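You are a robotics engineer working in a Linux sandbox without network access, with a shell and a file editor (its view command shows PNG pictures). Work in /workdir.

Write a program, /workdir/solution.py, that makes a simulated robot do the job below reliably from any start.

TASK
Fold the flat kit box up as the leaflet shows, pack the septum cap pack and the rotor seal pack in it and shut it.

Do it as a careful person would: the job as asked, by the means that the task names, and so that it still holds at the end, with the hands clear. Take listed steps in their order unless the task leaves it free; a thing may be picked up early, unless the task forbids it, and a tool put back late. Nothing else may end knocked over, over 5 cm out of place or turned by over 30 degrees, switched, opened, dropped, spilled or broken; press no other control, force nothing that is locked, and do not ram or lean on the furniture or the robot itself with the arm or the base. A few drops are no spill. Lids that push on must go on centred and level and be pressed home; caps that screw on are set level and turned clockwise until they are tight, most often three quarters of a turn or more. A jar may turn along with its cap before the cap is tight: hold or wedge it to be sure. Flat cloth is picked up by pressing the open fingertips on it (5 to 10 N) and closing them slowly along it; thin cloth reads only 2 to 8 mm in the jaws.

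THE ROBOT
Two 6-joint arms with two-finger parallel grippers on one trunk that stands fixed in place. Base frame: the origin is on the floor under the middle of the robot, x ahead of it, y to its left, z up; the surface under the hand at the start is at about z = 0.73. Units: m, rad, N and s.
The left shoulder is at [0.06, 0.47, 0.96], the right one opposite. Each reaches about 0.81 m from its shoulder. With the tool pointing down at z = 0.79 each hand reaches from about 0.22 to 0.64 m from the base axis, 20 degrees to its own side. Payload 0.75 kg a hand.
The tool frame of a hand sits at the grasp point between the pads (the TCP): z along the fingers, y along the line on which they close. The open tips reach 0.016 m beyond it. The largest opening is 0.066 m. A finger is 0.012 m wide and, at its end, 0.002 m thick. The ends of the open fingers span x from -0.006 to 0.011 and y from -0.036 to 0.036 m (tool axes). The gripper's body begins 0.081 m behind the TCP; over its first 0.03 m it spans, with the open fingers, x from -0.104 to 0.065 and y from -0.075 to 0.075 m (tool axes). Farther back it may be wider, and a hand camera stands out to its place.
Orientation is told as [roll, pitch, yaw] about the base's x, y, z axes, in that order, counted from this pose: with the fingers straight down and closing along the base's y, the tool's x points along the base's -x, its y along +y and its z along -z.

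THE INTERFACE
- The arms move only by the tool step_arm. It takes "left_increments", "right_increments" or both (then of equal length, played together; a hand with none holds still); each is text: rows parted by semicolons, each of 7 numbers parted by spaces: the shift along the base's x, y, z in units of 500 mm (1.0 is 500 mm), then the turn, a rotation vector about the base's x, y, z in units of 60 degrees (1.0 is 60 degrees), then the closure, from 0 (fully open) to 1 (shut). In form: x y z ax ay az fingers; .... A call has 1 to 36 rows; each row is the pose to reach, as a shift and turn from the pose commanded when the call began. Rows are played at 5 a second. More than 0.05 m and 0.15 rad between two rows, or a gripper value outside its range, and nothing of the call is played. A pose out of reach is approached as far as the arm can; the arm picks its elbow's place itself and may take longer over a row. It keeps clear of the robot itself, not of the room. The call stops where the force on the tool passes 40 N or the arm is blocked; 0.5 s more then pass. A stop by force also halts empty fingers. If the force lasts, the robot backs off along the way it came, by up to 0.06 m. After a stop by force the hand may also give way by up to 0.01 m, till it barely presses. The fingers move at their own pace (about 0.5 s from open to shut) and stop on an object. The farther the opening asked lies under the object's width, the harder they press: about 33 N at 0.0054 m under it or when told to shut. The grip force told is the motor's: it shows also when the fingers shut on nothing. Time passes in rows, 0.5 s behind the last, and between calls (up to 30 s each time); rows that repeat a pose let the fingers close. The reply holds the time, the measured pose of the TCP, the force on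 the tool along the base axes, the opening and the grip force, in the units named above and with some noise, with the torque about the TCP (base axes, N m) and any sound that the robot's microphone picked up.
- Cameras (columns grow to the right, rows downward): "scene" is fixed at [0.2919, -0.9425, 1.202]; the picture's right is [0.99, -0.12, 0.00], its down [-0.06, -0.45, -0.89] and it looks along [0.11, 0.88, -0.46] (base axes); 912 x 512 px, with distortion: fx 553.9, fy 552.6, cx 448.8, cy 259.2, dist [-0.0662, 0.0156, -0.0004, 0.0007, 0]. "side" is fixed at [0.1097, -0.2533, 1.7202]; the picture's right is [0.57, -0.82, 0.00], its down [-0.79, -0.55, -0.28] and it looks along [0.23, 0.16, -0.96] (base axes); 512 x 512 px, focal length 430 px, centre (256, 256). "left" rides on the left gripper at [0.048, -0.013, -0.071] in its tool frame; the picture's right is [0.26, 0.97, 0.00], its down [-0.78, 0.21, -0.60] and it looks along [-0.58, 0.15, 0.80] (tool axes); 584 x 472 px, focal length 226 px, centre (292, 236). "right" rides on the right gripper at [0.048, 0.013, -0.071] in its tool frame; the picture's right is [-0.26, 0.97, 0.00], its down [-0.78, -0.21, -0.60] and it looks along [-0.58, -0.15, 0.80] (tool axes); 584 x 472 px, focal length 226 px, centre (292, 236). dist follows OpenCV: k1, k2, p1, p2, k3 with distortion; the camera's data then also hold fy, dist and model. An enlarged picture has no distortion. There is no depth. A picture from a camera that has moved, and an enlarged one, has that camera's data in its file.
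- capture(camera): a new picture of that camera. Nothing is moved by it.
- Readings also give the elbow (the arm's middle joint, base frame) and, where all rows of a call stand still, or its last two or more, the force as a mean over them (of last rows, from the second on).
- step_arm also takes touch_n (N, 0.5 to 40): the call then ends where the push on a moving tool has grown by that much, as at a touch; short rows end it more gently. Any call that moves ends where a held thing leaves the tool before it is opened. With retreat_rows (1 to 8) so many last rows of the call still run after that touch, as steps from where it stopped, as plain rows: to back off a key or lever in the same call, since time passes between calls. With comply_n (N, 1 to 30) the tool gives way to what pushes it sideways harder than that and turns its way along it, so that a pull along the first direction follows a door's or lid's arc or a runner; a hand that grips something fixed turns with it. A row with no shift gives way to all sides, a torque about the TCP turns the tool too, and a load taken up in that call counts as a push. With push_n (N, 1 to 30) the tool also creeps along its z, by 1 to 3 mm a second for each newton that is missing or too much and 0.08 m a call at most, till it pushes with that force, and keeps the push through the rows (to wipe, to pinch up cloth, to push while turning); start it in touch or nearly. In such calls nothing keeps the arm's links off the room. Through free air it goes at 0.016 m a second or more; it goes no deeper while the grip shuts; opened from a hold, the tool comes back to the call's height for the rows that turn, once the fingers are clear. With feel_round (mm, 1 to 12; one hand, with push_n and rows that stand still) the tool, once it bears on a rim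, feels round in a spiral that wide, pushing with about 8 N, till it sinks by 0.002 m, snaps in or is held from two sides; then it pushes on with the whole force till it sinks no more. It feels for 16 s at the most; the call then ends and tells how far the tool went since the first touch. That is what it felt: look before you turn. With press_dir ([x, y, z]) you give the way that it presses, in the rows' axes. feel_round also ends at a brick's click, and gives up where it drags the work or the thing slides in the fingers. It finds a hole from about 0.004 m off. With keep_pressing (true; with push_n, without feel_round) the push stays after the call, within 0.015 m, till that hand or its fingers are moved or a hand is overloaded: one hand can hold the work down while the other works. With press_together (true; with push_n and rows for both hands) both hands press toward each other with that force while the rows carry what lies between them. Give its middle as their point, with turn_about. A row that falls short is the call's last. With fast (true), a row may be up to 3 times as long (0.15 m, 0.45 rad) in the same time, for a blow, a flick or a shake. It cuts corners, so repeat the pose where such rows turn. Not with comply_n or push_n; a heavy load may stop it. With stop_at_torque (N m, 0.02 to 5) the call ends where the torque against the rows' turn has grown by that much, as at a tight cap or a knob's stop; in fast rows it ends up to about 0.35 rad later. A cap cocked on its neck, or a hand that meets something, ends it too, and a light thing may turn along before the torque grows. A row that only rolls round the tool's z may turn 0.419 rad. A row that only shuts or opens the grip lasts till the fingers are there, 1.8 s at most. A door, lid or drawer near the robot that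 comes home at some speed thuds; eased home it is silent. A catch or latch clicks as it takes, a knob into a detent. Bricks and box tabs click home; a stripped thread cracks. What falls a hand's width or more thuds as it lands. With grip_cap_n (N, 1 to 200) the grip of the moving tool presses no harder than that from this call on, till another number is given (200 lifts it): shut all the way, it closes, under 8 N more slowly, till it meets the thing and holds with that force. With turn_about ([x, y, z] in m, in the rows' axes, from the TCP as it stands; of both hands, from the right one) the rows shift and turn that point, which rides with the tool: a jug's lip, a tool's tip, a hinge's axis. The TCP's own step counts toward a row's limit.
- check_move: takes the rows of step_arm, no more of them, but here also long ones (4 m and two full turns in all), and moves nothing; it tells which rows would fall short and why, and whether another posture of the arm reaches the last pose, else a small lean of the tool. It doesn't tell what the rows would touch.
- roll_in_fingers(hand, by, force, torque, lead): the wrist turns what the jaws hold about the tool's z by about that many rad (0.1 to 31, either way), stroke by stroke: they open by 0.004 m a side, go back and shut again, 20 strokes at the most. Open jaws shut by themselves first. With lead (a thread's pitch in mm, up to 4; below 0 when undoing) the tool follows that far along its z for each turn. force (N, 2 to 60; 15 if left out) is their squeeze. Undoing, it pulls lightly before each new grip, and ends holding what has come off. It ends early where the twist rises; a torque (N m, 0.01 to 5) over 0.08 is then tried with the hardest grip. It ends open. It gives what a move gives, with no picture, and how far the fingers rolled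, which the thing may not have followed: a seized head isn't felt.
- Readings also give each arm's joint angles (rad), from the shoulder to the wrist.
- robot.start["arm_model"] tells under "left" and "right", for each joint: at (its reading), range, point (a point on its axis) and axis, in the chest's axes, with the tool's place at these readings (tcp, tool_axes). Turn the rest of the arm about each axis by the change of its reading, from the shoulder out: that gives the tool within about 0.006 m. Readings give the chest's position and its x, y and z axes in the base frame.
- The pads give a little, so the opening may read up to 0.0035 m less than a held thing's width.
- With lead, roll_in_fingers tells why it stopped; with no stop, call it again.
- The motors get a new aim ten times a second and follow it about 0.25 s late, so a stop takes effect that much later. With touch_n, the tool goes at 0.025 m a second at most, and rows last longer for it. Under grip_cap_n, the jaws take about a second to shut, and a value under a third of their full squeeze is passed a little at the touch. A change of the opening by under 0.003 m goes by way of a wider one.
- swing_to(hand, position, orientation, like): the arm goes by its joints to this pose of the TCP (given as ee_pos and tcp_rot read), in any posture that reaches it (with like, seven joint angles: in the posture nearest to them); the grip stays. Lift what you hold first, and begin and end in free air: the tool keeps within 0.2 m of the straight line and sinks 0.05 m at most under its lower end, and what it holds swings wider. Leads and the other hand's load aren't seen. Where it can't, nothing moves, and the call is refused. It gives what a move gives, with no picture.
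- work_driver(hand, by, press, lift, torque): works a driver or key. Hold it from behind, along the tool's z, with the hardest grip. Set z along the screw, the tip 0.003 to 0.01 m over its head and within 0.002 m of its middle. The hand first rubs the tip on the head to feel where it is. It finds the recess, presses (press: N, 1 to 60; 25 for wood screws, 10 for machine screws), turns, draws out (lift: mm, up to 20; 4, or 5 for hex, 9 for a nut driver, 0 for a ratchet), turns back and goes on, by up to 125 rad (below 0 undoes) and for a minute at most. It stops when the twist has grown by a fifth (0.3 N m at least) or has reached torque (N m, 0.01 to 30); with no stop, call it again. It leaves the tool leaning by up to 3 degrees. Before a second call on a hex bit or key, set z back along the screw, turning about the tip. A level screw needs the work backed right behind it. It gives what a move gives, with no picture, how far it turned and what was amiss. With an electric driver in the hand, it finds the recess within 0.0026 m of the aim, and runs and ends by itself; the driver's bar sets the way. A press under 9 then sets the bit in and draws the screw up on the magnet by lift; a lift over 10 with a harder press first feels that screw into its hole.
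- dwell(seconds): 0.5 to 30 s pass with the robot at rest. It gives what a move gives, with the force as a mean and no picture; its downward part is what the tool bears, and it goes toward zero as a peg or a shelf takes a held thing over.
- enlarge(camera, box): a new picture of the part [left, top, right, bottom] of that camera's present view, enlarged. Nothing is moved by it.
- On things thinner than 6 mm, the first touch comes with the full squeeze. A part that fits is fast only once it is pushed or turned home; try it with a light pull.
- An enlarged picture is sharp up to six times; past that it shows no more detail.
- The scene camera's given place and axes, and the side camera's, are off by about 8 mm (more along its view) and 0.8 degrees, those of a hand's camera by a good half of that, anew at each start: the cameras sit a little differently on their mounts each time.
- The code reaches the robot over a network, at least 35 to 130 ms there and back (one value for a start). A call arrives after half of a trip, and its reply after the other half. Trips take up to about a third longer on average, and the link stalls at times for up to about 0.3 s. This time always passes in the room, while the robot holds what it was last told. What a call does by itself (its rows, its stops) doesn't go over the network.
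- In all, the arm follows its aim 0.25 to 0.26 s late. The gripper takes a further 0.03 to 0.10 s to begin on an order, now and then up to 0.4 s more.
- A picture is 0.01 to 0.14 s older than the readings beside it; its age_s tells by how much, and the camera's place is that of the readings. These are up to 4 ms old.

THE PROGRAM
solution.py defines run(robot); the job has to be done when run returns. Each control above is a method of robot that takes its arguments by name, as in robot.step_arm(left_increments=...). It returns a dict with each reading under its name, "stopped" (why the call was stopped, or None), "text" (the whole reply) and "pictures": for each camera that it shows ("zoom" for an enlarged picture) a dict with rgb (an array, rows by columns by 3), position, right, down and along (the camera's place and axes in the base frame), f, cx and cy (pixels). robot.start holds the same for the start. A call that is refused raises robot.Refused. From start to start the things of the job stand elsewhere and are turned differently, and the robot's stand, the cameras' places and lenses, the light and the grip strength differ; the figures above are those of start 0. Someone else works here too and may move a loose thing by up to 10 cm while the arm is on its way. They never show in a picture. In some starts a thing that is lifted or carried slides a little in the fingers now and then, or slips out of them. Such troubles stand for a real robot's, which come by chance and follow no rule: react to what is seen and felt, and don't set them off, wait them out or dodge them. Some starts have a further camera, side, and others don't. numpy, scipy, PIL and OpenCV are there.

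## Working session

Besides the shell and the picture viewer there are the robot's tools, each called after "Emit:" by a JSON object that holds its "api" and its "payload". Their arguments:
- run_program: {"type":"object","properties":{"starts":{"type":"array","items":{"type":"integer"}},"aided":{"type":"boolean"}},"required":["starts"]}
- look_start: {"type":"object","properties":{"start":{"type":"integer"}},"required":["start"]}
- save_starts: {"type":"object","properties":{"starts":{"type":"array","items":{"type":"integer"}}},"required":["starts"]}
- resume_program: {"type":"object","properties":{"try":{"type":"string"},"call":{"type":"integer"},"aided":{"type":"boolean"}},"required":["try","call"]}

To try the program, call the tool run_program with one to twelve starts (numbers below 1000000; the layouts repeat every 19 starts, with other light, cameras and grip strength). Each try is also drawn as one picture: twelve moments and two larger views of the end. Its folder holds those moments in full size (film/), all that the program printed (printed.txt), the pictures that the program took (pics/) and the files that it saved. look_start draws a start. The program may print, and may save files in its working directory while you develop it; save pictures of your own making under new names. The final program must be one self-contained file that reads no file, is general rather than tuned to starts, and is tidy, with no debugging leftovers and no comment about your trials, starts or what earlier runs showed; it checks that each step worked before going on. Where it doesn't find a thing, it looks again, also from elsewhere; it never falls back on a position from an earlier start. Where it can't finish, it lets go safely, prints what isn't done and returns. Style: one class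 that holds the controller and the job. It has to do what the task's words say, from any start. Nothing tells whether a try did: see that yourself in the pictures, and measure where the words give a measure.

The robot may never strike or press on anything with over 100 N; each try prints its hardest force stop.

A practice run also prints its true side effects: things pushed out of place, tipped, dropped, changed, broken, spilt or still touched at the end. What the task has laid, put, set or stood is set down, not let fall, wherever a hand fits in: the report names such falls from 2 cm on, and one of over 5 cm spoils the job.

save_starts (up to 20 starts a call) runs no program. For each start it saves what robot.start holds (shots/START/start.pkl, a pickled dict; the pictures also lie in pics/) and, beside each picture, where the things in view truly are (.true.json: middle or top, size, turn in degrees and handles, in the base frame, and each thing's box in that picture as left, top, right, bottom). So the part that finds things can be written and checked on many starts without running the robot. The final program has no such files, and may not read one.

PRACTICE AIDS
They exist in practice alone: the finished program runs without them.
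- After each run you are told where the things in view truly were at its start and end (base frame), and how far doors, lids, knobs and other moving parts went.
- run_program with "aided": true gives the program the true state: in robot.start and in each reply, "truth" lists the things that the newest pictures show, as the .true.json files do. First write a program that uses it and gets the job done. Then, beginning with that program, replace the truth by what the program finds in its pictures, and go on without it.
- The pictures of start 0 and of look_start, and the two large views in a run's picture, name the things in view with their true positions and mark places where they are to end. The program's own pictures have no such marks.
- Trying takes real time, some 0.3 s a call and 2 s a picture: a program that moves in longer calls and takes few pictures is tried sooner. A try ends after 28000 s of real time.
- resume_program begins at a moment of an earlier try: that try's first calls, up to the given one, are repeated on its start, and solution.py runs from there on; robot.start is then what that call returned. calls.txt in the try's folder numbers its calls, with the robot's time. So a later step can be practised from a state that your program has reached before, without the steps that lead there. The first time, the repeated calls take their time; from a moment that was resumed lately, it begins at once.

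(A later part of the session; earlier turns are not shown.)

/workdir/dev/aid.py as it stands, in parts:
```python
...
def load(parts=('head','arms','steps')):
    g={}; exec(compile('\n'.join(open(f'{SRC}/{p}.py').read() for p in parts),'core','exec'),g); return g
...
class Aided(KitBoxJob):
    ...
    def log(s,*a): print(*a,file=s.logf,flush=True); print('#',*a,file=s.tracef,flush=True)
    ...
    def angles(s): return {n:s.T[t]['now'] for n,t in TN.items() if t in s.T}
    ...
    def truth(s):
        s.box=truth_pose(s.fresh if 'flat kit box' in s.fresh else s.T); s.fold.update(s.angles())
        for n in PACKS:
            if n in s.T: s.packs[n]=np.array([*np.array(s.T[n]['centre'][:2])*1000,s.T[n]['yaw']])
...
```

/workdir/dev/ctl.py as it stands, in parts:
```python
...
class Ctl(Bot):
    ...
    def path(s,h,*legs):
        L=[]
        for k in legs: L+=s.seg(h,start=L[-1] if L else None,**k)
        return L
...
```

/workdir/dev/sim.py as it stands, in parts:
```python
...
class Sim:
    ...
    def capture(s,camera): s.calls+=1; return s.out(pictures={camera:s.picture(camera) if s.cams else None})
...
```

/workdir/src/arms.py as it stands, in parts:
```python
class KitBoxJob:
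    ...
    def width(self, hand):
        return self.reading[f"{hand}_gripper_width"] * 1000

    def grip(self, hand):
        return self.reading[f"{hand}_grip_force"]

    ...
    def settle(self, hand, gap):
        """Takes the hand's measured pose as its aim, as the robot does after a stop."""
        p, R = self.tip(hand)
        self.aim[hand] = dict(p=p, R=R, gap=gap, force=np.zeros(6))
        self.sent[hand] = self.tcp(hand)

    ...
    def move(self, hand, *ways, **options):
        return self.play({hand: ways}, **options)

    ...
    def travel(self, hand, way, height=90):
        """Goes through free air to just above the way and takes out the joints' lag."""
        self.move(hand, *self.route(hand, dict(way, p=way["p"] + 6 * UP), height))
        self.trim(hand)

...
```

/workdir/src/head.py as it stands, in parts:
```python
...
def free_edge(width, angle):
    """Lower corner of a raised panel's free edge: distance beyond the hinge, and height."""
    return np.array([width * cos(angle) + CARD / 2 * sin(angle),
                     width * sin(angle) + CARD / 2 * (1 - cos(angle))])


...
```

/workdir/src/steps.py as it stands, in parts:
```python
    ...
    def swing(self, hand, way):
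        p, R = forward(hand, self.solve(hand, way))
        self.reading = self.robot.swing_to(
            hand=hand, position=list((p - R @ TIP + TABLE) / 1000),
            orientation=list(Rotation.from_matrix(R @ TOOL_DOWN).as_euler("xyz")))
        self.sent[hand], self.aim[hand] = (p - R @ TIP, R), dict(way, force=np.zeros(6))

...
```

```bash
cd /workdir; for s in 4 7 9 16; do echo == $s; cat runs/048_start$s/log.txt | cut -c1-170; done; grep -A22 'fold the far side up' runs/048_start4/trace.txt | head -42 | cut -c1-150
```

```text
== 4
right 8 [  4   3  -2 -14 -13  42  -1  -1  -7   0   0   1  -3   0   2   1   4]
left 8 [ 12  -1   1 -39  36  52   6  -3  -2  -1   0  -1   7  -1   1   2   4]
41 t=77 survey:  [373. -91.  16.]
51 t=93 move the septum cap pack out of the way:  [373. -91.  16.]
61 t=117 move the rotor seal pack out of the way:  [373. -91.  16.]
75 t=135 fold the far side up:  [370. -76.   7.]
87 t=154 fold the far side up:  [366. -77.   7.]
101 t=170 fold the far side up:  [360. -72.   4.]
113 t=189 fold the far side up:  [355. -73.   4.]
127 t=205 fold the far side up:  [358. -69.   2.]
139 t=223 fold the far side up:  [357. -69.   2.]
151 t=241 fold the far side up:  [356. -68.   2.]
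163 t=258 fold the far side up:  [354. -69.   2.]
175 t=276 fold the far side up:  [352. -69.   2.]
NOT DONE fold the far side up
== 7
right 8 [-15 -11  -1  51 -10 -31  -2   2   3  -2   4  -1  -2  -2  -1   4   8]
left 8 [ 12  -1  -3 -49  16  -4   0  -1   1  -2   5   0   1  -4   2   2   6]
41 t=77 survey:  [ 314. -146.  -27.]
51 t=93 move the septum cap pack out of the way:  [ 314. -146.  -27.]
59 t=106 move the rotor seal pack out of the way:  [ 314. -146.  -27.]
69 t=126 move the rotor seal pack out of the way:  [ 314. -146.  -27.]
   FAIL RuntimeError: out of reach ['fold_side', 'slide_box', 'leaning']
84 t=145 fold the far side up:  [ 310. -140.  -26.]
   FAIL RuntimeError: out of reach ['fold_side', 'slide_box', 'leaning']
99 t=164 fold the far side up:  [ 304. -133.  -24.]
   FAIL RuntimeError: out of reach ['fold_side', 'slide_box', 'leaning']
114 t=183 fold the far side up:  [ 302. -130.  -23.]
   FAIL RuntimeError: out of reach ['fold_side', 'slide_box', 'leaning']
129 t=203 fold the far side up:  [ 298. -125.  -22.]
   FAIL RuntimeError: out of reach ['fold_side', 'slide_box', 'leaning']
144 t=222 fold the far side up:  [ 298. -123.  -22.]
   FAIL RuntimeError: out of reach ['fold_side', 'slide_box', 'leaning']
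159 t=242 fold the far side up:  [ 294. -119.  -21.]
NOT DONE fold the far side up
== 9
right 8 [ -3   3   3   2  29 -33   7   3  -5  -1   1  -1   5   1   1   1  -2]
left 8 [  7   2  -2 -25  10  15  -3  -3   6   4  -6   0   1  -2   2   2   1]
41 t=79 survey:  [457. -93. -11.]
51 t=99 move the septum cap pack out of the way:  [457. -93. -11.]
64 t=117 fold the far side up:  [371. -70.  -2.]
   TEXT 73 stopped in row 1 (right hand): the force on the tool passed its limit at 43 N (the readings are from after the stop); the commanded pose is now the me
   FAIL RuntimeError: stopped in row 1 (right hand): the force on the tool passed its limit at 43 N (the rea ['fold_side', 'crease', 'move', 'play', 'play']
86 t=148 fold the far side up:  [374. -68.  -2.]
99 t=165 fold the far side up:  [358. -67.  -0.]
111 t=183 fold the far side up:  [356. -68.  -1.]
123 t=201 fold the far side up:  [353. -70.  -1.]
134 t=218 fold the far side up:  [349. -70.  -0.]
146 t=236 fold the far side up:  [342. -74.  -1.]
158 t=252 fold the far side up:  [349. -72.   1.]
170 t=270 fold the far side up:  [343. -74.   0.]
NOT DONE fold the far side up
== 16
right 8 [  4  -3   4 -22 -11  -3  -2   3   3   7   8  -1  -2   2   1   2   5]
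left 8 [-17   0  -3  60  42  11  -4   2   9   2  -2  -1   7   3   0  -2   2]
41 t=76 survey:  [ 486. -168.    3.]
51 t=93 move the septum cap pack out of the way:  [ 486. -168.    3.]
61 t=114 move the rotor seal pack out of the way:  [ 486. -168.    3.]
74 t=132 fold the far side up:  [391. -85.   3.]
85 t=149 fold the far side up:  [390. -85.   3.]
97 t=165 fold the far side up:  [365. -74.   2.]
109 t=184 fold the far side up:  [365. -74.   1.]
121 t=200 fold the far side up:  [358. -71.   0.]
135 t=221 fold the far side up:  [349. -73.   0.]
147 t=239 fold the far side up:  [341. -75.  -1.]
160 t=256 fold the far side up:  [352. -69.   1.]
172 t=275 fold the far side up: fs=2 [350. -69.   1.]
184 t=293 fold the far side up:  [345. -71.   1.]
NOT DONE fold the far side up
# 75 t=135 fold the far side up:  [370. -76.   7.]
76 fold_side/stand_aside l at[ 0 225 116] e[-3 -2 -3] dR[-0.1 0.1 0.2] F14 w66.0/66.0 g0 box[-1 0 0] 
77 crease/travel r at[100 -32  9] e[0 -2 3] dR[-0.1 0.3 -0. ] F5 w65.7/66.0 g0 box[-1 0 0] 
78 fold_side/crease r at[100 -32  2] e[-1 1 -1] dR[-0. -0.2 0.5] F36 w66.1/66.0 g1 box[0 0 -1] 
79 fold_side/crease r at[99 -32  2] e[-1 1 0] dR[0. -0.2 0.7] F15 w63.7/62.8 g2 box[1 1 -1] 
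80 fold_side/crease r at[97 -32  2] e[1 1 0] dR[0.2 -0.5 0.6] F14 w62.6/59.5 g8 box[1 1 -1] 
81 crease/roll_up r at[94 -32 20] e[-4 2 -2] dR[0.5 0.5 0.4] F15 w47.6/49.8 g0 box[1 1 -1] 
82 fold_side/crease r at[94 -32 50] e[-2 1 -3] dR[-0.1 0.5 0.4] F12 w65.9/66.0 g0 box[-4 -1 0] 
83 l at[ 0 155 116] e[-3 -3 0] dR[-0.3 -0.1 -0.1] F11 w66.0/66.0 g0 r at[ 0 -115 116] e[-1 0 -2] dR[-0.1 0.1 0.1] F14 w65.9/66.0 g0 box[-4 -1 0] 
# 87 t=154 fold the far side up:  [366. -77.   7.]
88 slide_box/travel l at[ 0 140 15] e[0 -3 1] dR[-0.4 -0.4 0.1] F5 w20.3/20.0 g0 box[0 0 0] 
89 fold_side/slide_box l at[ 0 140  6] e[1 -1 1] dR[-0.2 0.1 0. ] F18 w20.4/20.0 g0 box[0 0 0] 
90 slide_box/travel r at[ 0 -170  15] e[-3 -1 -1] dR[-0.3 0.  0.2] F9 w19.9/20.0 g0 box[0 0 0] 
91 fold_side/slide_box r at[ 0 -170  6] e[4 1 0] dR[0.1 -0.5 -0. ] F20 w20.4/20.0 g1 box[0 0 -1] 
92 fold_side/slide_box l at[ 7 147  6] e[-8 -5 0] dR[-0.3 0.7 -0.6] F17 w20.3/20.0 g0 r at[-31 -160  6] e[10 -6 0] dR[-0.5 -1.3 -1.2] F11 w19.6/20.0 g
93 fold_side/slide_box l at[16 152  6] e[-16 -9  1] dR[-0.4 0.8 -1.7] F19 w20.0/20.0 g0 r at[-41 -154  6] e[9 -9 0] dR[-0.7 -1. -1.3] F12 w19.6/20.0 g
94 fold_side/slide_box l at[23 156  6] e[-21 -11  1] dR[-0.4 1. -2.4] F18 w19.8/20.0 g0 r at[-39 -152  6] e[9 -9 0] dR[-0.6 -1.1 -1.5] F21 w20.5/20.0 
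95 fold_side/slide_box l at[28 159  6] e[-26 -13  1] dR[-0.2 1.1 -3. ] F21 w19.6/20.0 g0 r at[-39 -152  6] e[8 -8 0] dR[-0.6 -0.9 -1.5] F21 w20.6/20.0
96 fold_side/slide_box l at[ 3 145 96] e[-3 0 -2] dR[0.6 0.3 -0.2] F8 w20.2/20.0 g0 r at[-31 -160  96] e[1 1 -2] dR[0.2 0.1 -0.3] F9 w19.8/20.0 g0 box
97 fold_side/slide_box l at[ 0 155 116] e[-2 1 -1] dR[0.1 0.5 0.1] F12 w65.8/66.0 g0 r at[ 0 -115 116] e[1 2 2] dR[0.3 -0.2 -0.3] F11 w66.0/66.0 g0 bo
# 101 t=170 fold the far side up:  [360. -72.   4.]
102 fold_side/stand_aside l at[ 0 225 116] e[-4 0 -3] dR[0.4 0.6 -0.3] F14 w65.8/66.0 g0 box[0 0 0] 
103 crease/travel r at[100 -32  9] e[-1 1 -2] dR[0. -0.1 0.3] F5 w66.0/66.0 g0 box[0 0 0] 
104 fold_side/crease r at[100 -32  2] e[-1 0 0] dR[-0.1 0.2 0.3] F31 w66.1/66.0 g0 box[0 0 -1] 
105 fold_side/crease r at[99 -32  2] e[-1 1 -1] dR[-0.2 0.3 0.4] F15 w64.3/62.8 g4 box[1 0 -1] 
106 fold_side/crease r at[97 -32  2] e[1 0 -1] dR[0.1 -0.1 0.3] F18 w62.1/59.5 g8 box[0 0 -1] 
107 crease/roll_up r at[94 -32 20] e[-2 0 -2] dR[0.6 0.5 -0.6] F12 w48.5/49.8 g0 box[-3 -1 -1] 
108 fold_side/crease r at[94 -32 50] e[1 -3 1] dR[-0.4 0. -0.7] F10 w65.8/66.0 g0 box[-5 0 -1] 
109 l at[ 0 155 116] e[-3 1 0] dR[0.3 0. -0.3] F11 w65.8/66.0 g0 r at[ 0 -115 116] e[2 0 1] dR[-0.2 0.3 -0.3] F12 w65.8/66.0 g0 box[-5 0 -1] 
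# 113 t=189 fold the far side up:  [355. -73.   4.]
114 slide_box/travel l at[ 0 140 15] e[-2 4 -4] dR[0.7 0.7 0. ] F10 w19.8/20.0 g0 box[0 0 -1] 
115 fold_side/slide_box l at[ 0 140  6] e[2 -2 0] dR[-0.5 -0.2 -0.4] F13 w20.1/20.0 g0 box[0 0 -1] 
116 slide_box/travel r at[ 0 -170  15] e[2 -1 -1] dR[0.3 0.2 -0.3] F9 w20.0/20.0 g0 box[0 0 -1] 
117 fold_side/slide_box r at[ 0 -170  6] e[4 -1 0] dR[-0.1 -0.6 -0.3] F16 w20.6/20.0 g1 box[0 0 -1] 
118 fold_side/slide_box l at[ 9 143  6] e[-7 -5 1] dR[-0.1 0.7 -0.1] F18 w20.1/20.0 g0 r at[-10 -166  6] e[4 -4 0] dR[-0.7 -0.9 -0.3] F10 w19.8/20.0 g
119 fold_side/slide_box l at[16 148  6] e[-14 -9  0] dR[-0.1 0.7 -1.3] F16 w20.0/20.0 g0 r at[-14 -163  6] e[6 -6 0] dR[-0.7 -0.9 -0.7] F11 w19.8/20.0
120 fold_side/slide_box l at[23 152  6] e[-18 -13  1] dR[-0.2 0.9 -2. ] F19 w19.3/20.0 g0 r at[-17 -161  6] e[5 -5 0] dR[-0.7 -0.7 -0.6] F10 w19.8/20.
121 fold_side/slide_box l at[27 156  6] e[-16 -13  1] dR[-0.3 0.7 -1.9] F17 w20.0/20.0 g0 r at[-15 -161  6] e[4 -1 2] dR[-0.6 -0.3 -0.3] F9 w20.1/20.0
122 fold_side/slide_box l at[11 142 96] e[0 -2 0] dR[-0.3 -0.3 -0.2] F8 w20.0/20.0 g0 r at[-11 -162  96] e[2 3 4] dR[0.1 0.1 -0.5] F7 w20.1/20.0 g0 bo
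123 fold_side/slide_box l at[ 0 155 116] e[0 -4 2] dR[-0.4 -0.1 -0.2] F12 w66.1/66.0 g0 r at[ 0 -115 116] e[0 1 3] dR[0.2 -0.4 -0.4] F11 w66.0/66.0 g0
# 127 t=205 fold the far side up:  [358. -69.   2.]
128 fold_side/stand_aside l at[ 0 225 116] e[-1 -4 0] dR[-0.2 0.2 -0.6] F14 w66.1/66.0 g0 box[0 0 0] 
```

```bash
cd /workdir; grep -n "def lift" -A42 dev/job.py | cut -c1-220; grep -B1 -A1 roll_up runs/048_start16/trace.txt | cut -c1-140 | head -40
```

```text
51:    def lift(s,h,Q,W,top=40,P=16,lead=2):
52-        w=min(66,W+21); s.to(h,Q(W+3-w,7,f=-1,wd=w,rho=-3.5)); s.do(h,Q(W+3-w,3.5,f=-1,wd=w,rho=-3.5,v=.03,F=[0,0,-8])); I=[f'{np.linalg.norm(s.F(h)):.0f}']
53-        out=(Q(1,0)['t']-Q(0,0)['t'])*1e6; e=lambda:(s.true(h)[0]-s.des[h][0])@out
54-        note=lambda:I.append(f"{s.width(h)-W:.1f}/{s.r[h+'_grip_force']:.0f}/{e():.0f}")
55-        for i in range(4):
56-            c=w-6-3.25*i; s.do(h,Q(W-c-3,3,f=-1,wd=c+3,rho=-2.4+.5*i,cmd=c,F=[0,0,-P]),dict(n=1)); note()
57-            if s.r[h+'_grip_force']>9: break
58-        d=s.width(h)+.3-W; I.append('|'); u=(s.true(h)[0]-Q(0,0)['t'])@out-s.width(h)/2-lead
59-        for A in(range(3,8),range(8,14,2),range(14,20,2),range(20,28,2),range(28,80,3)):
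60-            L=[]
61-            for a in A:
62-                v=edge(W,a)-[-d,3]; rho=np.degrees(np.arctan2(v[1],v[0]))
63-                if rho>top: break
64-                if np.linalg.norm(v)-.3-c<1 and a>27: c-=3.25
65-                L.append(Q(u,3+1.5*sind(rho),f=-1,rho=rho,wd=np.linalg.norm(v),cmd=c,push=P))
66-            if not L: break
67-            s.do(h,*L); note()
68-            if s.r['stopped'] or s.r[h+'_grip_force']<.5 and s.width(h)<W+d-2.5 and a<28: break
69-        s.st(h,'lifted '+' '.join(I)); s.snap('lifted'); s.letgo(h,Q,-u)
70-    def place(s,pose,at={'left':(0,95),'right':(0,-170)}):
71-        for h in at: s.hold(h,*at[h],lean=25,wd=20,F=0)
72-        s.run(**{h:s.seg(h,F=[0,0,-9]) for h in at}); D={h:s.des[h] for h in at}; L={h:[] for h in at}
73-        n=int(max(np.linalg.norm(pose[:2]-s.B.pose[:2])/.012,abs(pose[2]-s.B.pose[2])/.04))+1
74-        for k in[*range(1,n+1),n,n]:
75-            x=s.B.pose+(pose-s.B.pose)*k/n; E=Z(x[2]-s.B.pose[2])
76-            for h in at: L[h].append((np.array([*x[:2],.73])+E@(D[h][0]-s.B.o),E@D[h][1],s.g[h],s.f[h]))
77-        s.run(**L); T={h:s.des[h][0] for h in at}
78-        for i in range(3):
79-            e={h:(T[h]-s.true(h)[0])*[1,1,0] for h in at}; s.log('place err',[(v*1000).round()[:2] for v in e.values()])
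80-            if max(map(np.linalg.norm,e.values()))<.004: break
81-            s.run(**{h:s.seg(h,s.des[h][0]+e[h],v=.04) for h in at})
82-        s.run(**{h:s.path(h,dict(t=s.true(h)[0]*[1,1,0]+s.des[h][0]*[0,0,1],n=2)) for h in at})
83-        s.run(**{h:s.path(h,dict(F=[0,0,0]),dict(t=s.des[h][0]+[0,0,.08])) for h in at}); s.see(); s.log('placed',s.B.pose)
84-    def letgo(s,h,Q,d):
85-        R=s.B.R.T@s.des[h][1]; rho=np.degrees(np.arcsin(abs(R[2,1]))); w=s.width(h); n=max(1,int((66-w)/6))
86-        s.do(h,dict(F=[0,0,-5]),*[Q(-d,3+1.5*sind(rho*(1-k/n)),f=-1,rho=rho*(1-k/n),wd=w+(66-w)*k/n,w=.4,F=[0,0,-3]) for k in range(1,n+1)],dict(F=[0,0,0]),Q(-d,8,f=-1,wd=66))
87-    def over(s,h,Q,W,a0,top,rmax=48,rend=40):
88-        d=62-edge(W,a0)[0]; ov=edge(W,a0)[1]-3; I=np.array([-d,3]); T=[]; free=None
89-        for a in np.arange(a0,top+.1,.5):
90-            e=edge(W,a)-I
91-            if not free:
92-                rho=np.degrees(np.arctan2(e[1],e[0])-np.arcsin(min(1,ov/np.linalg.norm(e))))
93-                if rho>rmax: break
78 fold_side/crease r at[99 -32  2] e[-1 0 -2] dR[-0.2 0.4 0.6] F15 w64.9/62.8 g7 box[2 1 -1] 
79 crease/roll_up r at[93 -32 20] e[-1 1 -2] dR[0.1 0.2 -0.4] F15 w52.2/53.0 g0 box[2 1 -1] 
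80 fold_side/crease r at[93 -32 50] e[1 -2 -3] dR[-0.1 0.1 -0.4] F15 w65.8/66.0 g0 box[-1 0 -1] 
--
102 fold_side/crease r at[97 -32  2] e[1 -1 -1] dR[0.2 -0.5 0.5] F20 w62.6/59.5 g9 box[1 1 -1] 
103 crease/roll_up r at[94 -32 20] e[-2 0 -2] dR[0.  0.5 -0.1] F14 w49.2/49.8 g0 box[1 1 -1] 
104 fold_side/crease r at[94 -32 50] e[2 -2 -8] dR[-0.7 0.3 -0.1] F8 w65.9/66.0 g0 box[0 0 0] 
--
128 fold_side/crease r at[94 -32  3] e[5 -1 0] dR[0.6 -1.1 -0.2] F22 w54.6/53.0 g8 box[-3 0 -1] 
129 crease/roll_up r at[95 -32 20] e[-3 -1 -3] dR[0.1 1.2 0.6] F28 w41.4/43.2 g0 box[-6 -1 -1] 
130 fold_side/crease r at[95 -32 50] e[1 3 -3] dR[0.1 0.3 0.4] F14 w65.7/66.0 g0 box[-9 -2 0] 
--
140 fold_side/crease r at[97 -32  2] e[1 1 -1] dR[0.2 -0.5 0.2] F14 w61.7/59.5 g10 box[1 0 -1] 
141 crease/roll_up r at[93 -32 20] e[-3 -1 -3] dR[0.5 0.5 -0.2] F13 w47.9/49.8 g0 box[-4 0 -1] 
142 fold_side/crease r at[93 -32 50] e[-3 1 0] dR[0.1 -0.  0.1] F14 w65.9/66.0 g0 box[-8 -2 0] 
--
165 fold_side/crease r at[97 -32  2] e[2 -2 -1] dR[0.3 -0.2 0.1] F13 w61.3/59.5 g7 box[1 0 -1] 
166 crease/roll_up r at[94 -32 20] e[-1 -1 -2] dR[0.2 0.5 -0.6] F12 w48.4/49.8 g0 box[1 0 -1] fs=2
167 fold_side/crease r at[94 -32 50] e[-1 2 0] dR[0.  0.1 -0.1] F15 w65.4/66.0 g0 box[-2 0 -1] 
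--
177 fold_side/crease r at[97 -32  2] e[1 0 -1] dR[0.3 -0.5 0.2] F16 w61.9/59.5 g6 box[0 0 -1] 
178 crease/roll_up r at[94 -32 20] e[-4 -1 -3] dR[0.6 0.9 -0.1] F13 w48.2/49.8 g0 box[-1 -1 -1] 
179 fold_side/crease r at[94 -32 50] e[-5 0 -1] dR[-0.2 0.3 0.3] F15 w65.8/66.0 g0 box[-5 -2 -1] 
```

```bash
cd /workdir; ls runs | tail -22 | tr '\n' ' '; for d in runs/045_start*; do echo $d; head -40 $d/log.txt | cut -c1-200; done | head -70
```

```text
034_start23 034_start5 035_start4 036_start4 037_start4 038_start4 039_start4 040_start4 041_start4 042_start4 043_start4 044_start4 045_start4 046_start4 047_start16 047_start4 047_start7 047_start9 048_start16 048_start4 048_start7 048_start9 runs/045_start4
side+ 0.1 [ 0.3926 -0.0778  0.0385]
69 lifted 23 12.8/0/1 12.5/8/-0 9.1/12/-2 | 9.1/11/2 8.7/10/2 8.4/9/1 4.0/0/0 r e [ 0 -3 -2] dR [ 0.   0.6 -1. ] F [12 10  9] w 51.8 0  [-1  0] 
side+ 0.9 [ 0.3916 -0.0784  0.0356]
83 lifted 19 11.5/0/2 11.2/7/1 9.4/9/-1 5.3/8/-2 | 5.2/8/2 5.2/7/2 4.5/6/2 3.8/4/2 3.5/3/1 r e [ 1 -5 -1] dR [ 0.1  0.1 -0.5] F [14 12  7] w 51.3 3 side+=35 [-2 -1] 
side+ 12.1 [ 0.3899 -0.0795  0.0231]
96 turn side+ -2,-0.4/0=12 -1,0.5/0=14 -1,-0.8/0=32 0,-2.0/0=54 5,1.9/0=83 6,3.5/0=124 3,1.3/-1=130 0,-2.3/-1=68
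side+ 68.4 [ 0.3892 -0.0796  0.0165]
side- 0.1 [ 0.3892 -0.0796  0.0165]
108 lifted 17 11.6/0/4 9.2/0/2 8.7/8/-0 6.3/12/-0 | 6.2/12/2 5.8/11/1 5.4/10/0 0.9/0/-1 r e [ 1 -1 -2] dR [-0.3 -0.4  0.2] F [-7 -8 19] w 48.7 0 side+=68 fear+=-5 [0 0] 
side- 1.3 [ 0.3895 -0.0796  0.0192]
122 lifted 24 11.3/0/4 8.7/0/2 8.6/8/-0 8.3/17/-2 | 8.1/16/2 7.9/16/2 7.4/14/1 7.2/13/1 5.6/9/1 r e [-1 -2 -1] dR [-0.6 -0.2 -0. ] F [-13 -17  30] w 53.4 9 side-=37 [1 1] 
side- 13.6 [ 0.3898 -0.0794  0.0185]
135 turn side- 1,0.9/-0=14 -0,0.4/-0=12 -0,0.3/-0=31 2,-1.2/-0=52 2,3.3/-1=86 2,2.7/-1=130 -0,0.6/-1=135 -0,0.2/-1=71
side- 71.3 [ 0.3909 -0.0793  0.0243]
[ 0.3908 -0.0791  0.0239] {'front': 0.5, 'top': 0.8, 'inner': -0.0, 'back': -0.0, 'lid': 0.0, 'flap': 0.4, 'side+': 68.3, 'fear+': -4.7, 'bear+': 0.0, 'wing+': 0.2, 'side-': 71.3, 'fear-': -10.1, 'bea
MARK 139 sides
147 fear+ swept l e [4 0 2] dR [ 0.2 -0.1  0.1] F [0 2 3] w 46.5 0 side+=65 fear+=122 side-=71 fear-=-10 [0 0] 
149 fear+ pinched l e [ 4  4 -3] dR [-0.2  0.2  0.8] F [ 18 -17  -7] w 26.5 1 side+=84 fear+=127 [0 0] 
150 fear+ left l e [4 0 2] dR [-0.4 -0.2  0.6] F [ 2 -1 -6] w 55.5 0 side+=66 fear+=70 [0 0] 
154 fear- swept l e [-2 -3  3] dR [ 0.2 -0.1  0.6] F [-9 14  5] w 45.4 0 side-=123 fear-=-0 [10 -8] 
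157 fear- pinched l e [-4 -2  2] dR [-0.3  0.1 -0.8] F [-8 11  2] w 25.8 0 side-=114 fear-=2 [10 -8] 
158 fear- left l e [ 3 -1  3] dR [-0.  -0.6  0.6] F [-1  0 -7] w 56.0 0 side-=72 [11 -8] 
170 bear+ swept r e [ 1 -3  2] dR [-0.2  0.1 -0.1] F [-12  -8   4] w 46.3 0 bear+=117 [0 0] 
171 bear+ pinched r e [ 1 -3  2] dR [-0.   0.2 -0.3] F [-10  -8   2] w 6.5 1 side+=88 bear+=168 [0 0] 
172 bear+ left r e [-2 -2  0] dR [ 0.   0.2 -0.1] F [ 0 -1 -7] w 56.1 0 side+=68 bear+=91 [0 0] 
176 bear- swept r e [ 0  1 -1] dR [ 0.1  0.4 -0.4] F [-10  -8   4] w 45.9 0 side-=127 fear-=-2 [12  8] 
177 bear- pinched r e [ 0  0 -2] dR [-0.   0.6 -0.6] F [ 6  7 -8] w 7.8 0 side-=96 bear-=5 [12  8] 
178 bear- left r e [1 0 1] dR [ 0.1  0.1 -0.6] F [-2  1 -7] w 55.6 0 side-=72 bear-=3 [14  8] 
[ 0.4129 -0.0791  0.023 ] {'front': 0.1, 'top': 1.0, 'inner': 0.7, 'back': -0.1, 'lid': 0.0, 'flap': 0.4, 'side+': 68.3, 'fear+': 69.2, 'bear+': 91.0, 'wing+': 0.2, 'side-': 71.6, 'fear-': -1.6, 'bear
MARK 182 ears
```

```bash
cd /workdir; cat > dev/exp.py <<'E'
from aid import *
import glob
class Exp(Aided):
    record=False
    def begin(s,run='048'):
        s.truth(); s.st=os.getcwd().split('start')[-1]
        s.errors=pickle.load(open(glob.glob(f'/workdir/runs/{run}_start{s.st}/looks.pkl')[0],'rb'))[-1]['errors']
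        for h in HANDS: s.settle(h,OPEN); s.swing(h,dict(p=np.array([330,SIDE[h]*300,220.]),R=TOOL_DOWN,gap=OPEN))
    def look(s):
        s.fresh={}; s.robot.capture(camera='scene')
        if 'side' in s.raw.start['pictures']: s.robot.capture(camera='side')
        s.truth()
    def ang(s,p): return s.angles().get(p,np.nan)
E
cat > solution.py <<'E'
import sys
sys.path.insert(0,'/workdir/dev')
from exp import *
def run(robot):
    s=Exp(robot); s.begin(); h='right'; panel='far side'; W=47.8
    for name,skim,down,extra,cap,press in [('new',-1.5,1,1,0,18),('nodown',-1.5,0,1,0,18),('noextra',-1.5,1,0,0,18),('neither',-1.5,0,0,0,18),('cap12',-1.8,0,0,12,18),('cap12down',-1.8,1,0,12,18),('cap8',-2.5,0,0,8,14),('cap16',-2.5,0,0,16,24)]:
        s.look(); gap=66; inner=W+3.5-gap; at=partial(s.across,h,panel,finger=-1,lean=0); I=[]
        out=at(1,0,0,0)['p']-at(0,0,0,0)['p']
        def note(t):
            p,R=s.tip(h); ro=np.degrees(np.arcsin(R[2,1]*np.sign(R[:,1]@out))); z=p[2]+s.width(h)/2*sin(ro)
            I.append(f"{t}:a{s.ang(panel):.1f} w{s.width(h):.1f} g{s.grip(h):.0f} ro{ro:.1f} zo{z:.1f} zi{2*p[2]-z:.1f}")
        s.travel(h,at(inner,4,gap,skim),30); s.move(h,at(inner,3,gap,skim,speed=30),at(inner,3,gap,skim,push=press)); note('on')
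        if cap:
            gap=60; s.move(h,at(inner+3,3,gap,skim,order=0,push=press),dict(rows=3),grip_cap_n=cap); note('sq'); gap=s.width(h)
        else:
            for _ in range(4):
                gap-=3.25; s.move(h,at(inner,3,gap+1,skim,order=gap,push=press),dict(rows=1))
                if s.grip(h)>5: break
            note('sq')
        hinge=(s.tip(h)[0]-at(0,0,0,0)['p'])@out+s.width(h)/2-W-1; span=s.width(h)
        if down: s.move(h,dict(at(hinge+W-span,3,span,-4.2,order=0 if cap else gap),force=[0,0,-press]),dict(rows=2)); note('dn')
        if extra: gap-=3.25
        for a in (.5,3,6,10):
            u,z=free_edge(W,a); span=s.width(h); ro=np.degrees(np.arcsin((z-3)/span))
            s.move(h,at(hinge+u-span*cos(ro),3+1.5*sin(ro),span,ro,order=0 if cap else gap,push=press),dict(rows=1)); note(a)
        s.log(name,'\n   '+'\n   '.join(I))
        s.move(h,dict(gap=OPEN,force=np.zeros(6),rows=3),dict(p=s.aim[h]['p']+30*UP),grip_cap_n=200)
E
```

```text
(no output)
```

Emit:
{"api": "run_program", "payload": {"starts": [4], "aided": true}}

```text
start 4: the program crashed; ended at 89 s after 87 calls; force stops 1, the hardest at 40 N; side effects: none; picture: runs/049_start4/film.png
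truly, at the start (base frame, m): flat kit box middle [0.373, -0.091, 0.731], turned -164.0 degrees; septum cap pack middle [0.349, 0.176, 0.742], turned -64.0 degrees; flat kit box inside top [0.374, -0.093, 0.733], turned -164.0 degrees; rotor seal pack middle [0.469, 0.15, 0.741], turned 113.0 degrees; flat kit box right side middle [0.272, -0.121, 0.731], turned to -0.0 degrees (shut 90.0, open 0.0); flat kit box front wall middle [0.346, 0.001, 0.731], turned to -0.0 degrees (shut 90.0, open 0.0); flat kit box back wall middle [0.4, -0.183, 0.731], turned to -0.0 degrees (shut 90.0, open 0.0); flat kit box right front ear middle [0.245, -0.027, 0.731], turned to -0.0 degrees (shut 90.0, open 0.0); flat kit box right back ear middle [0.298, -0.212, 0.731], turned to 0.0 degrees (shut 90.0, open 0.0); flat kit box wall top middle [0.339, 0.027, 0.731], turned to -0.0 degrees (shut 90.0, open 0.0); flat kit box left side middle [0.475, -0.062, 0.731], turned to -0.0 degrees (shut 90.0, open 0.0); flat kit box inner wall middle [0.331, 0.053, 0.731], turned to 0.0 degrees (shut 90.0, open 0.0); flat kit box left front ear middle [0.447, 0.032, 0.731], turned to -0.0 degrees (shut 90.0, open 0.0); flat kit box left back ear middle [0.501, -0.153, 0.731], turned to 0.0 degrees (shut 90.0, open 0.0); flat kit box lid middle [0.425, -0.27, 0.731], turned to 0.0 degrees (shut 90.0, open 0.0); flat kit box right lid wing middle [0.335, -0.3, 0.731], turned to 0.0 degrees (shut 90.0, open 0.0)
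truly, at the end (base frame, m): flat kit box middle [0.351, -0.106, 0.731], turned -165.0 degrees; septum cap pack middle [0.349, 0.176, 0.742], turned -64.0 degrees; flat kit box inside top [0.352, -0.107, 0.733], turned -165.0 degrees; rotor seal pack middle [0.469, 0.15, 0.741], turned 113.0 degrees; flat kit box left side middle [0.453, -0.079, 0.732], turned to 0.6 degrees (shut 90.0, open 0.0); flat kit box left back ear middle [0.477, -0.171, 0.732], turned to 0.3 degrees (shut 90.0, open 0.0); flat kit box back wall middle [0.376, -0.198, 0.732], turned to 0.0 degrees (shut 90.0, open 0.0); flat kit box left front ear middle [0.428, 0.016, 0.732], turned to -0.0 degrees (shut 90.0, open 0.0); flat kit box left lid wing middle [0.491, -0.264, 0.732], turned to 0.0 degrees (shut 90.0, open 0.0); flat kit box front wall middle [0.327, -0.013, 0.732], turned to 0.4 degrees (shut 90.0, open 0.0); flat kit box wall top middle [0.32, 0.014, 0.732], turned to -0.0 degrees (shut 90.0, open 0.0); flat kit box lid middle [0.399, -0.286, 0.732], turned to -0.0 degrees (shut 90.0, open 0.0); flat kit box inner wall middle [0.313, 0.04, 0.732], turned to -0.0 degrees (shut 90.0, open 0.0); flat kit box right side middle [0.249, -0.132, 0.732], turned to 0.3 degrees (shut 90.0, open 0.0); flat kit box right back ear middle [0.274, -0.224, 0.732], turned to 0.1 degrees (shut 90.0, open 0.0); flat kit box right front ear middle [0.224, -0.038, 0.732], turned to 0.3 degrees (shut 90.0, open 0.0)
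truly, parts that move: flat kit box right side turns from 90 (shut) to 0 (open) degrees: -0 at the start, -0 to 0.3 on the way, 0.3 at the end; flat kit box front wall turns from 90 (shut) to 0 (open) degrees: -0 at the start, -0 to 0.4 on the way, 0.4 at the end; flat kit box back wall turns from 90 (shut) to 0 (open) degrees: -0 at the start, -0 to 0.2 on the way, 0 at the end; flat kit box right front ear turns from 90 (shut) to 0 (open) degrees: -0 at the start, -0 to 0.3 on the way, 0.3 at the end; flat kit box right back ear turns from 90 (shut) to 0 (open) degrees: 0 at the start, 0 to 0.1 on the way, 0.1 at the end; flat kit box wall top turns from 90 (shut) to 0 (open) degrees: -0 at the start, -0 to -0 on the way, -0 at the end; flat kit box left side turns from 90 (shut) to 0 (open) degrees: -0 at the start, -0 to 10.2 on the way, 0.6 at the end; flat kit box inner wall turns from 90 (shut) to 0 (open) degrees: 0 at the start, 0 to 0 on the way, -0 at the end
Traceback (most recent call last):
  File "solution.py", line 14, in run
    gap=60; s.move(h,at(inner+3,3,gap,skim,order=0,push=press),dict(rows=3),grip_cap_n=cap); note('sq'); gap=s.width(h)
            ~~~~~~^^^^^^^^^^^^^^^^^^^^^^^^^^^^^^^^^^^^^^^^^^^^^^^^^^^^^^^^^^^^^^^^^^^^^^^^^
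  File "core", line 306, in move
  File "/workdir/dev/aid.py", line 48, in play
    try: return super().play(paths,**o)
                ~~~~~~~~~~~~^^^^^^^^^^^
  File "core", line 302, in play
RuntimeError: stopped in row 2 (right hand): the force on the tool passed its limit at 40 N (the readings are from after the stop); the commanded pose is now the measured one
```

```bash
cd /workdir; cat runs/049_start4/log.txt | cut -c1-150
```

```text
new 
   on:a0.1 w66.2 g0 ro-0.5 zo1.2 zi1.8
   sq:a0.4 w59.4 g8 ro0.0 zo2.1 zi2.1
   dn:a0.1 w56.6 g0 ro-3.3 zo-0.5 zi2.8
   0.5:a2.0 w54.5 g3 ro-1.4 zo0.8 zi2.2
   3:a4.0 w54.5 g3 ro0.4 zo2.8 zi2.4
   6:a6.8 w54.1 g2 ro2.9 zo5.6 zi2.8
   10:a10.0 w54.1 g2 ro6.0 zo8.7 zi3.1
nodown 
   on:a0.2 w66.0 g0 ro-1.3 zo-0.2 zi1.4
   sq:a0.6 w60.8 g5 ro-1.2 zo0.6 zi1.9
   0.5:a0.0 w60.9 g14 ro-2.2 zo-0.5 zi1.8
   3:a2.8 w60.8 g13 ro0.0 zo2.0 zi2.0
   6:a5.8 w60.5 g13 ro2.3 zo4.7 zi2.2
   10:a9.6 w60.2 g13 ro5.2 zo8.2 zi2.7
noextra 
   on:a0.2 w66.1 g0 ro-1.5 zo0.4 zi2.2
   sq:a0.7 w62.7 g8 ro-0.6 zo2.0 zi2.7
   dn:a0.1 w59.5 g0 ro-3.3 zo-1.1 zi2.4
   0.5:a0.1 w60.0 g0 ro-1.8 zo0.3 zi2.2
   3:a0.1 w59.6 g0 ro0.1 zo1.9 zi1.7
   6:a0.1 w59.5 g0 ro2.6 zo5.1 zi2.4
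   10:a0.1 w58.9 g0 ro5.7 zo8.1 zi2.2
neither 
   on:a0.2 w66.1 g0 ro-0.4 zo1.5 zi1.9
   sq:a0.6 w57.1 g11 ro-0.0 zo2.1 zi2.1
   0.5:a0.1 w57.0 g11 ro-1.8 zo0.1 zi1.9
   3:a3.1 w57.1 g11 ro0.8 zo3.1 zi2.3
   6:a5.6 w56.8 g10 ro3.1 zo5.8 zi2.7
   10:a1.1 w52.9 g0 ro5.9 zo8.0 zi2.6
cap12 
   on:a1.1 w66.2 g1 ro-1.0 zo1.3 zi2.5
   sq:a1.1 w59.0 g11 ro-1.2 zo0.8 zi2.0
   0.5:a0.2 w59.1 g12 ro-2.1 zo-0.3 zi1.8
   3:a2.8 w58.9 g10 ro0.1 zo2.4 zi2.3
   6:a5.9 w59.0 g11 ro2.6 zo4.6 zi2.0
   10:a10.1 w58.5 g11 ro5.9 zo8.3 zi2.3
cap12down 
   on:a0.1 w65.9 g0 ro-1.4 zo0.5 zi2.1
   sq:a0.3 w58.6 g11 ro-1.8 zo0.2 zi2.0
   dn:a0.2 w47.9 g10 ro-3.3 zo-0.6 zi2.2
   0.5:a0.4 w47.6 g12 ro-3.1 zo-1.1 zi1.5
   3:a3.3 w47.6 g11 ro-0.2 zo2.0 zi2.2
   6:a6.1 w47.4 g11 ro2.6 zo4.7 zi2.5
   10:a10.2 w46.8 g10 ro6.5 zo7.6 zi2.3
cap8 
   on:a0.1 w65.8 g0 ro-2.6 zo-0.6 zi2.3
   sq:a0.1 w62.2 g6 ro-2.5 zo-0.5 zi2.2
   0.5:a0.6 w60.7 g5 ro-2.3 zo-0.3 zi2.1
   3:a3.0 w60.4 g5 ro-0.3 zo2.8 zi3.1
   6:a5.5 w60.4 g8 ro1.6 zo4.6 zi2.9
   10:a9.5 w60.0 g8 ro4.8 zo7.7 zi2.7
   TEXT 87 stopped in row 2 (right hand): the force on the tool passed its limit at 40 N (the readings are from after the stop); the commanded pose is
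```

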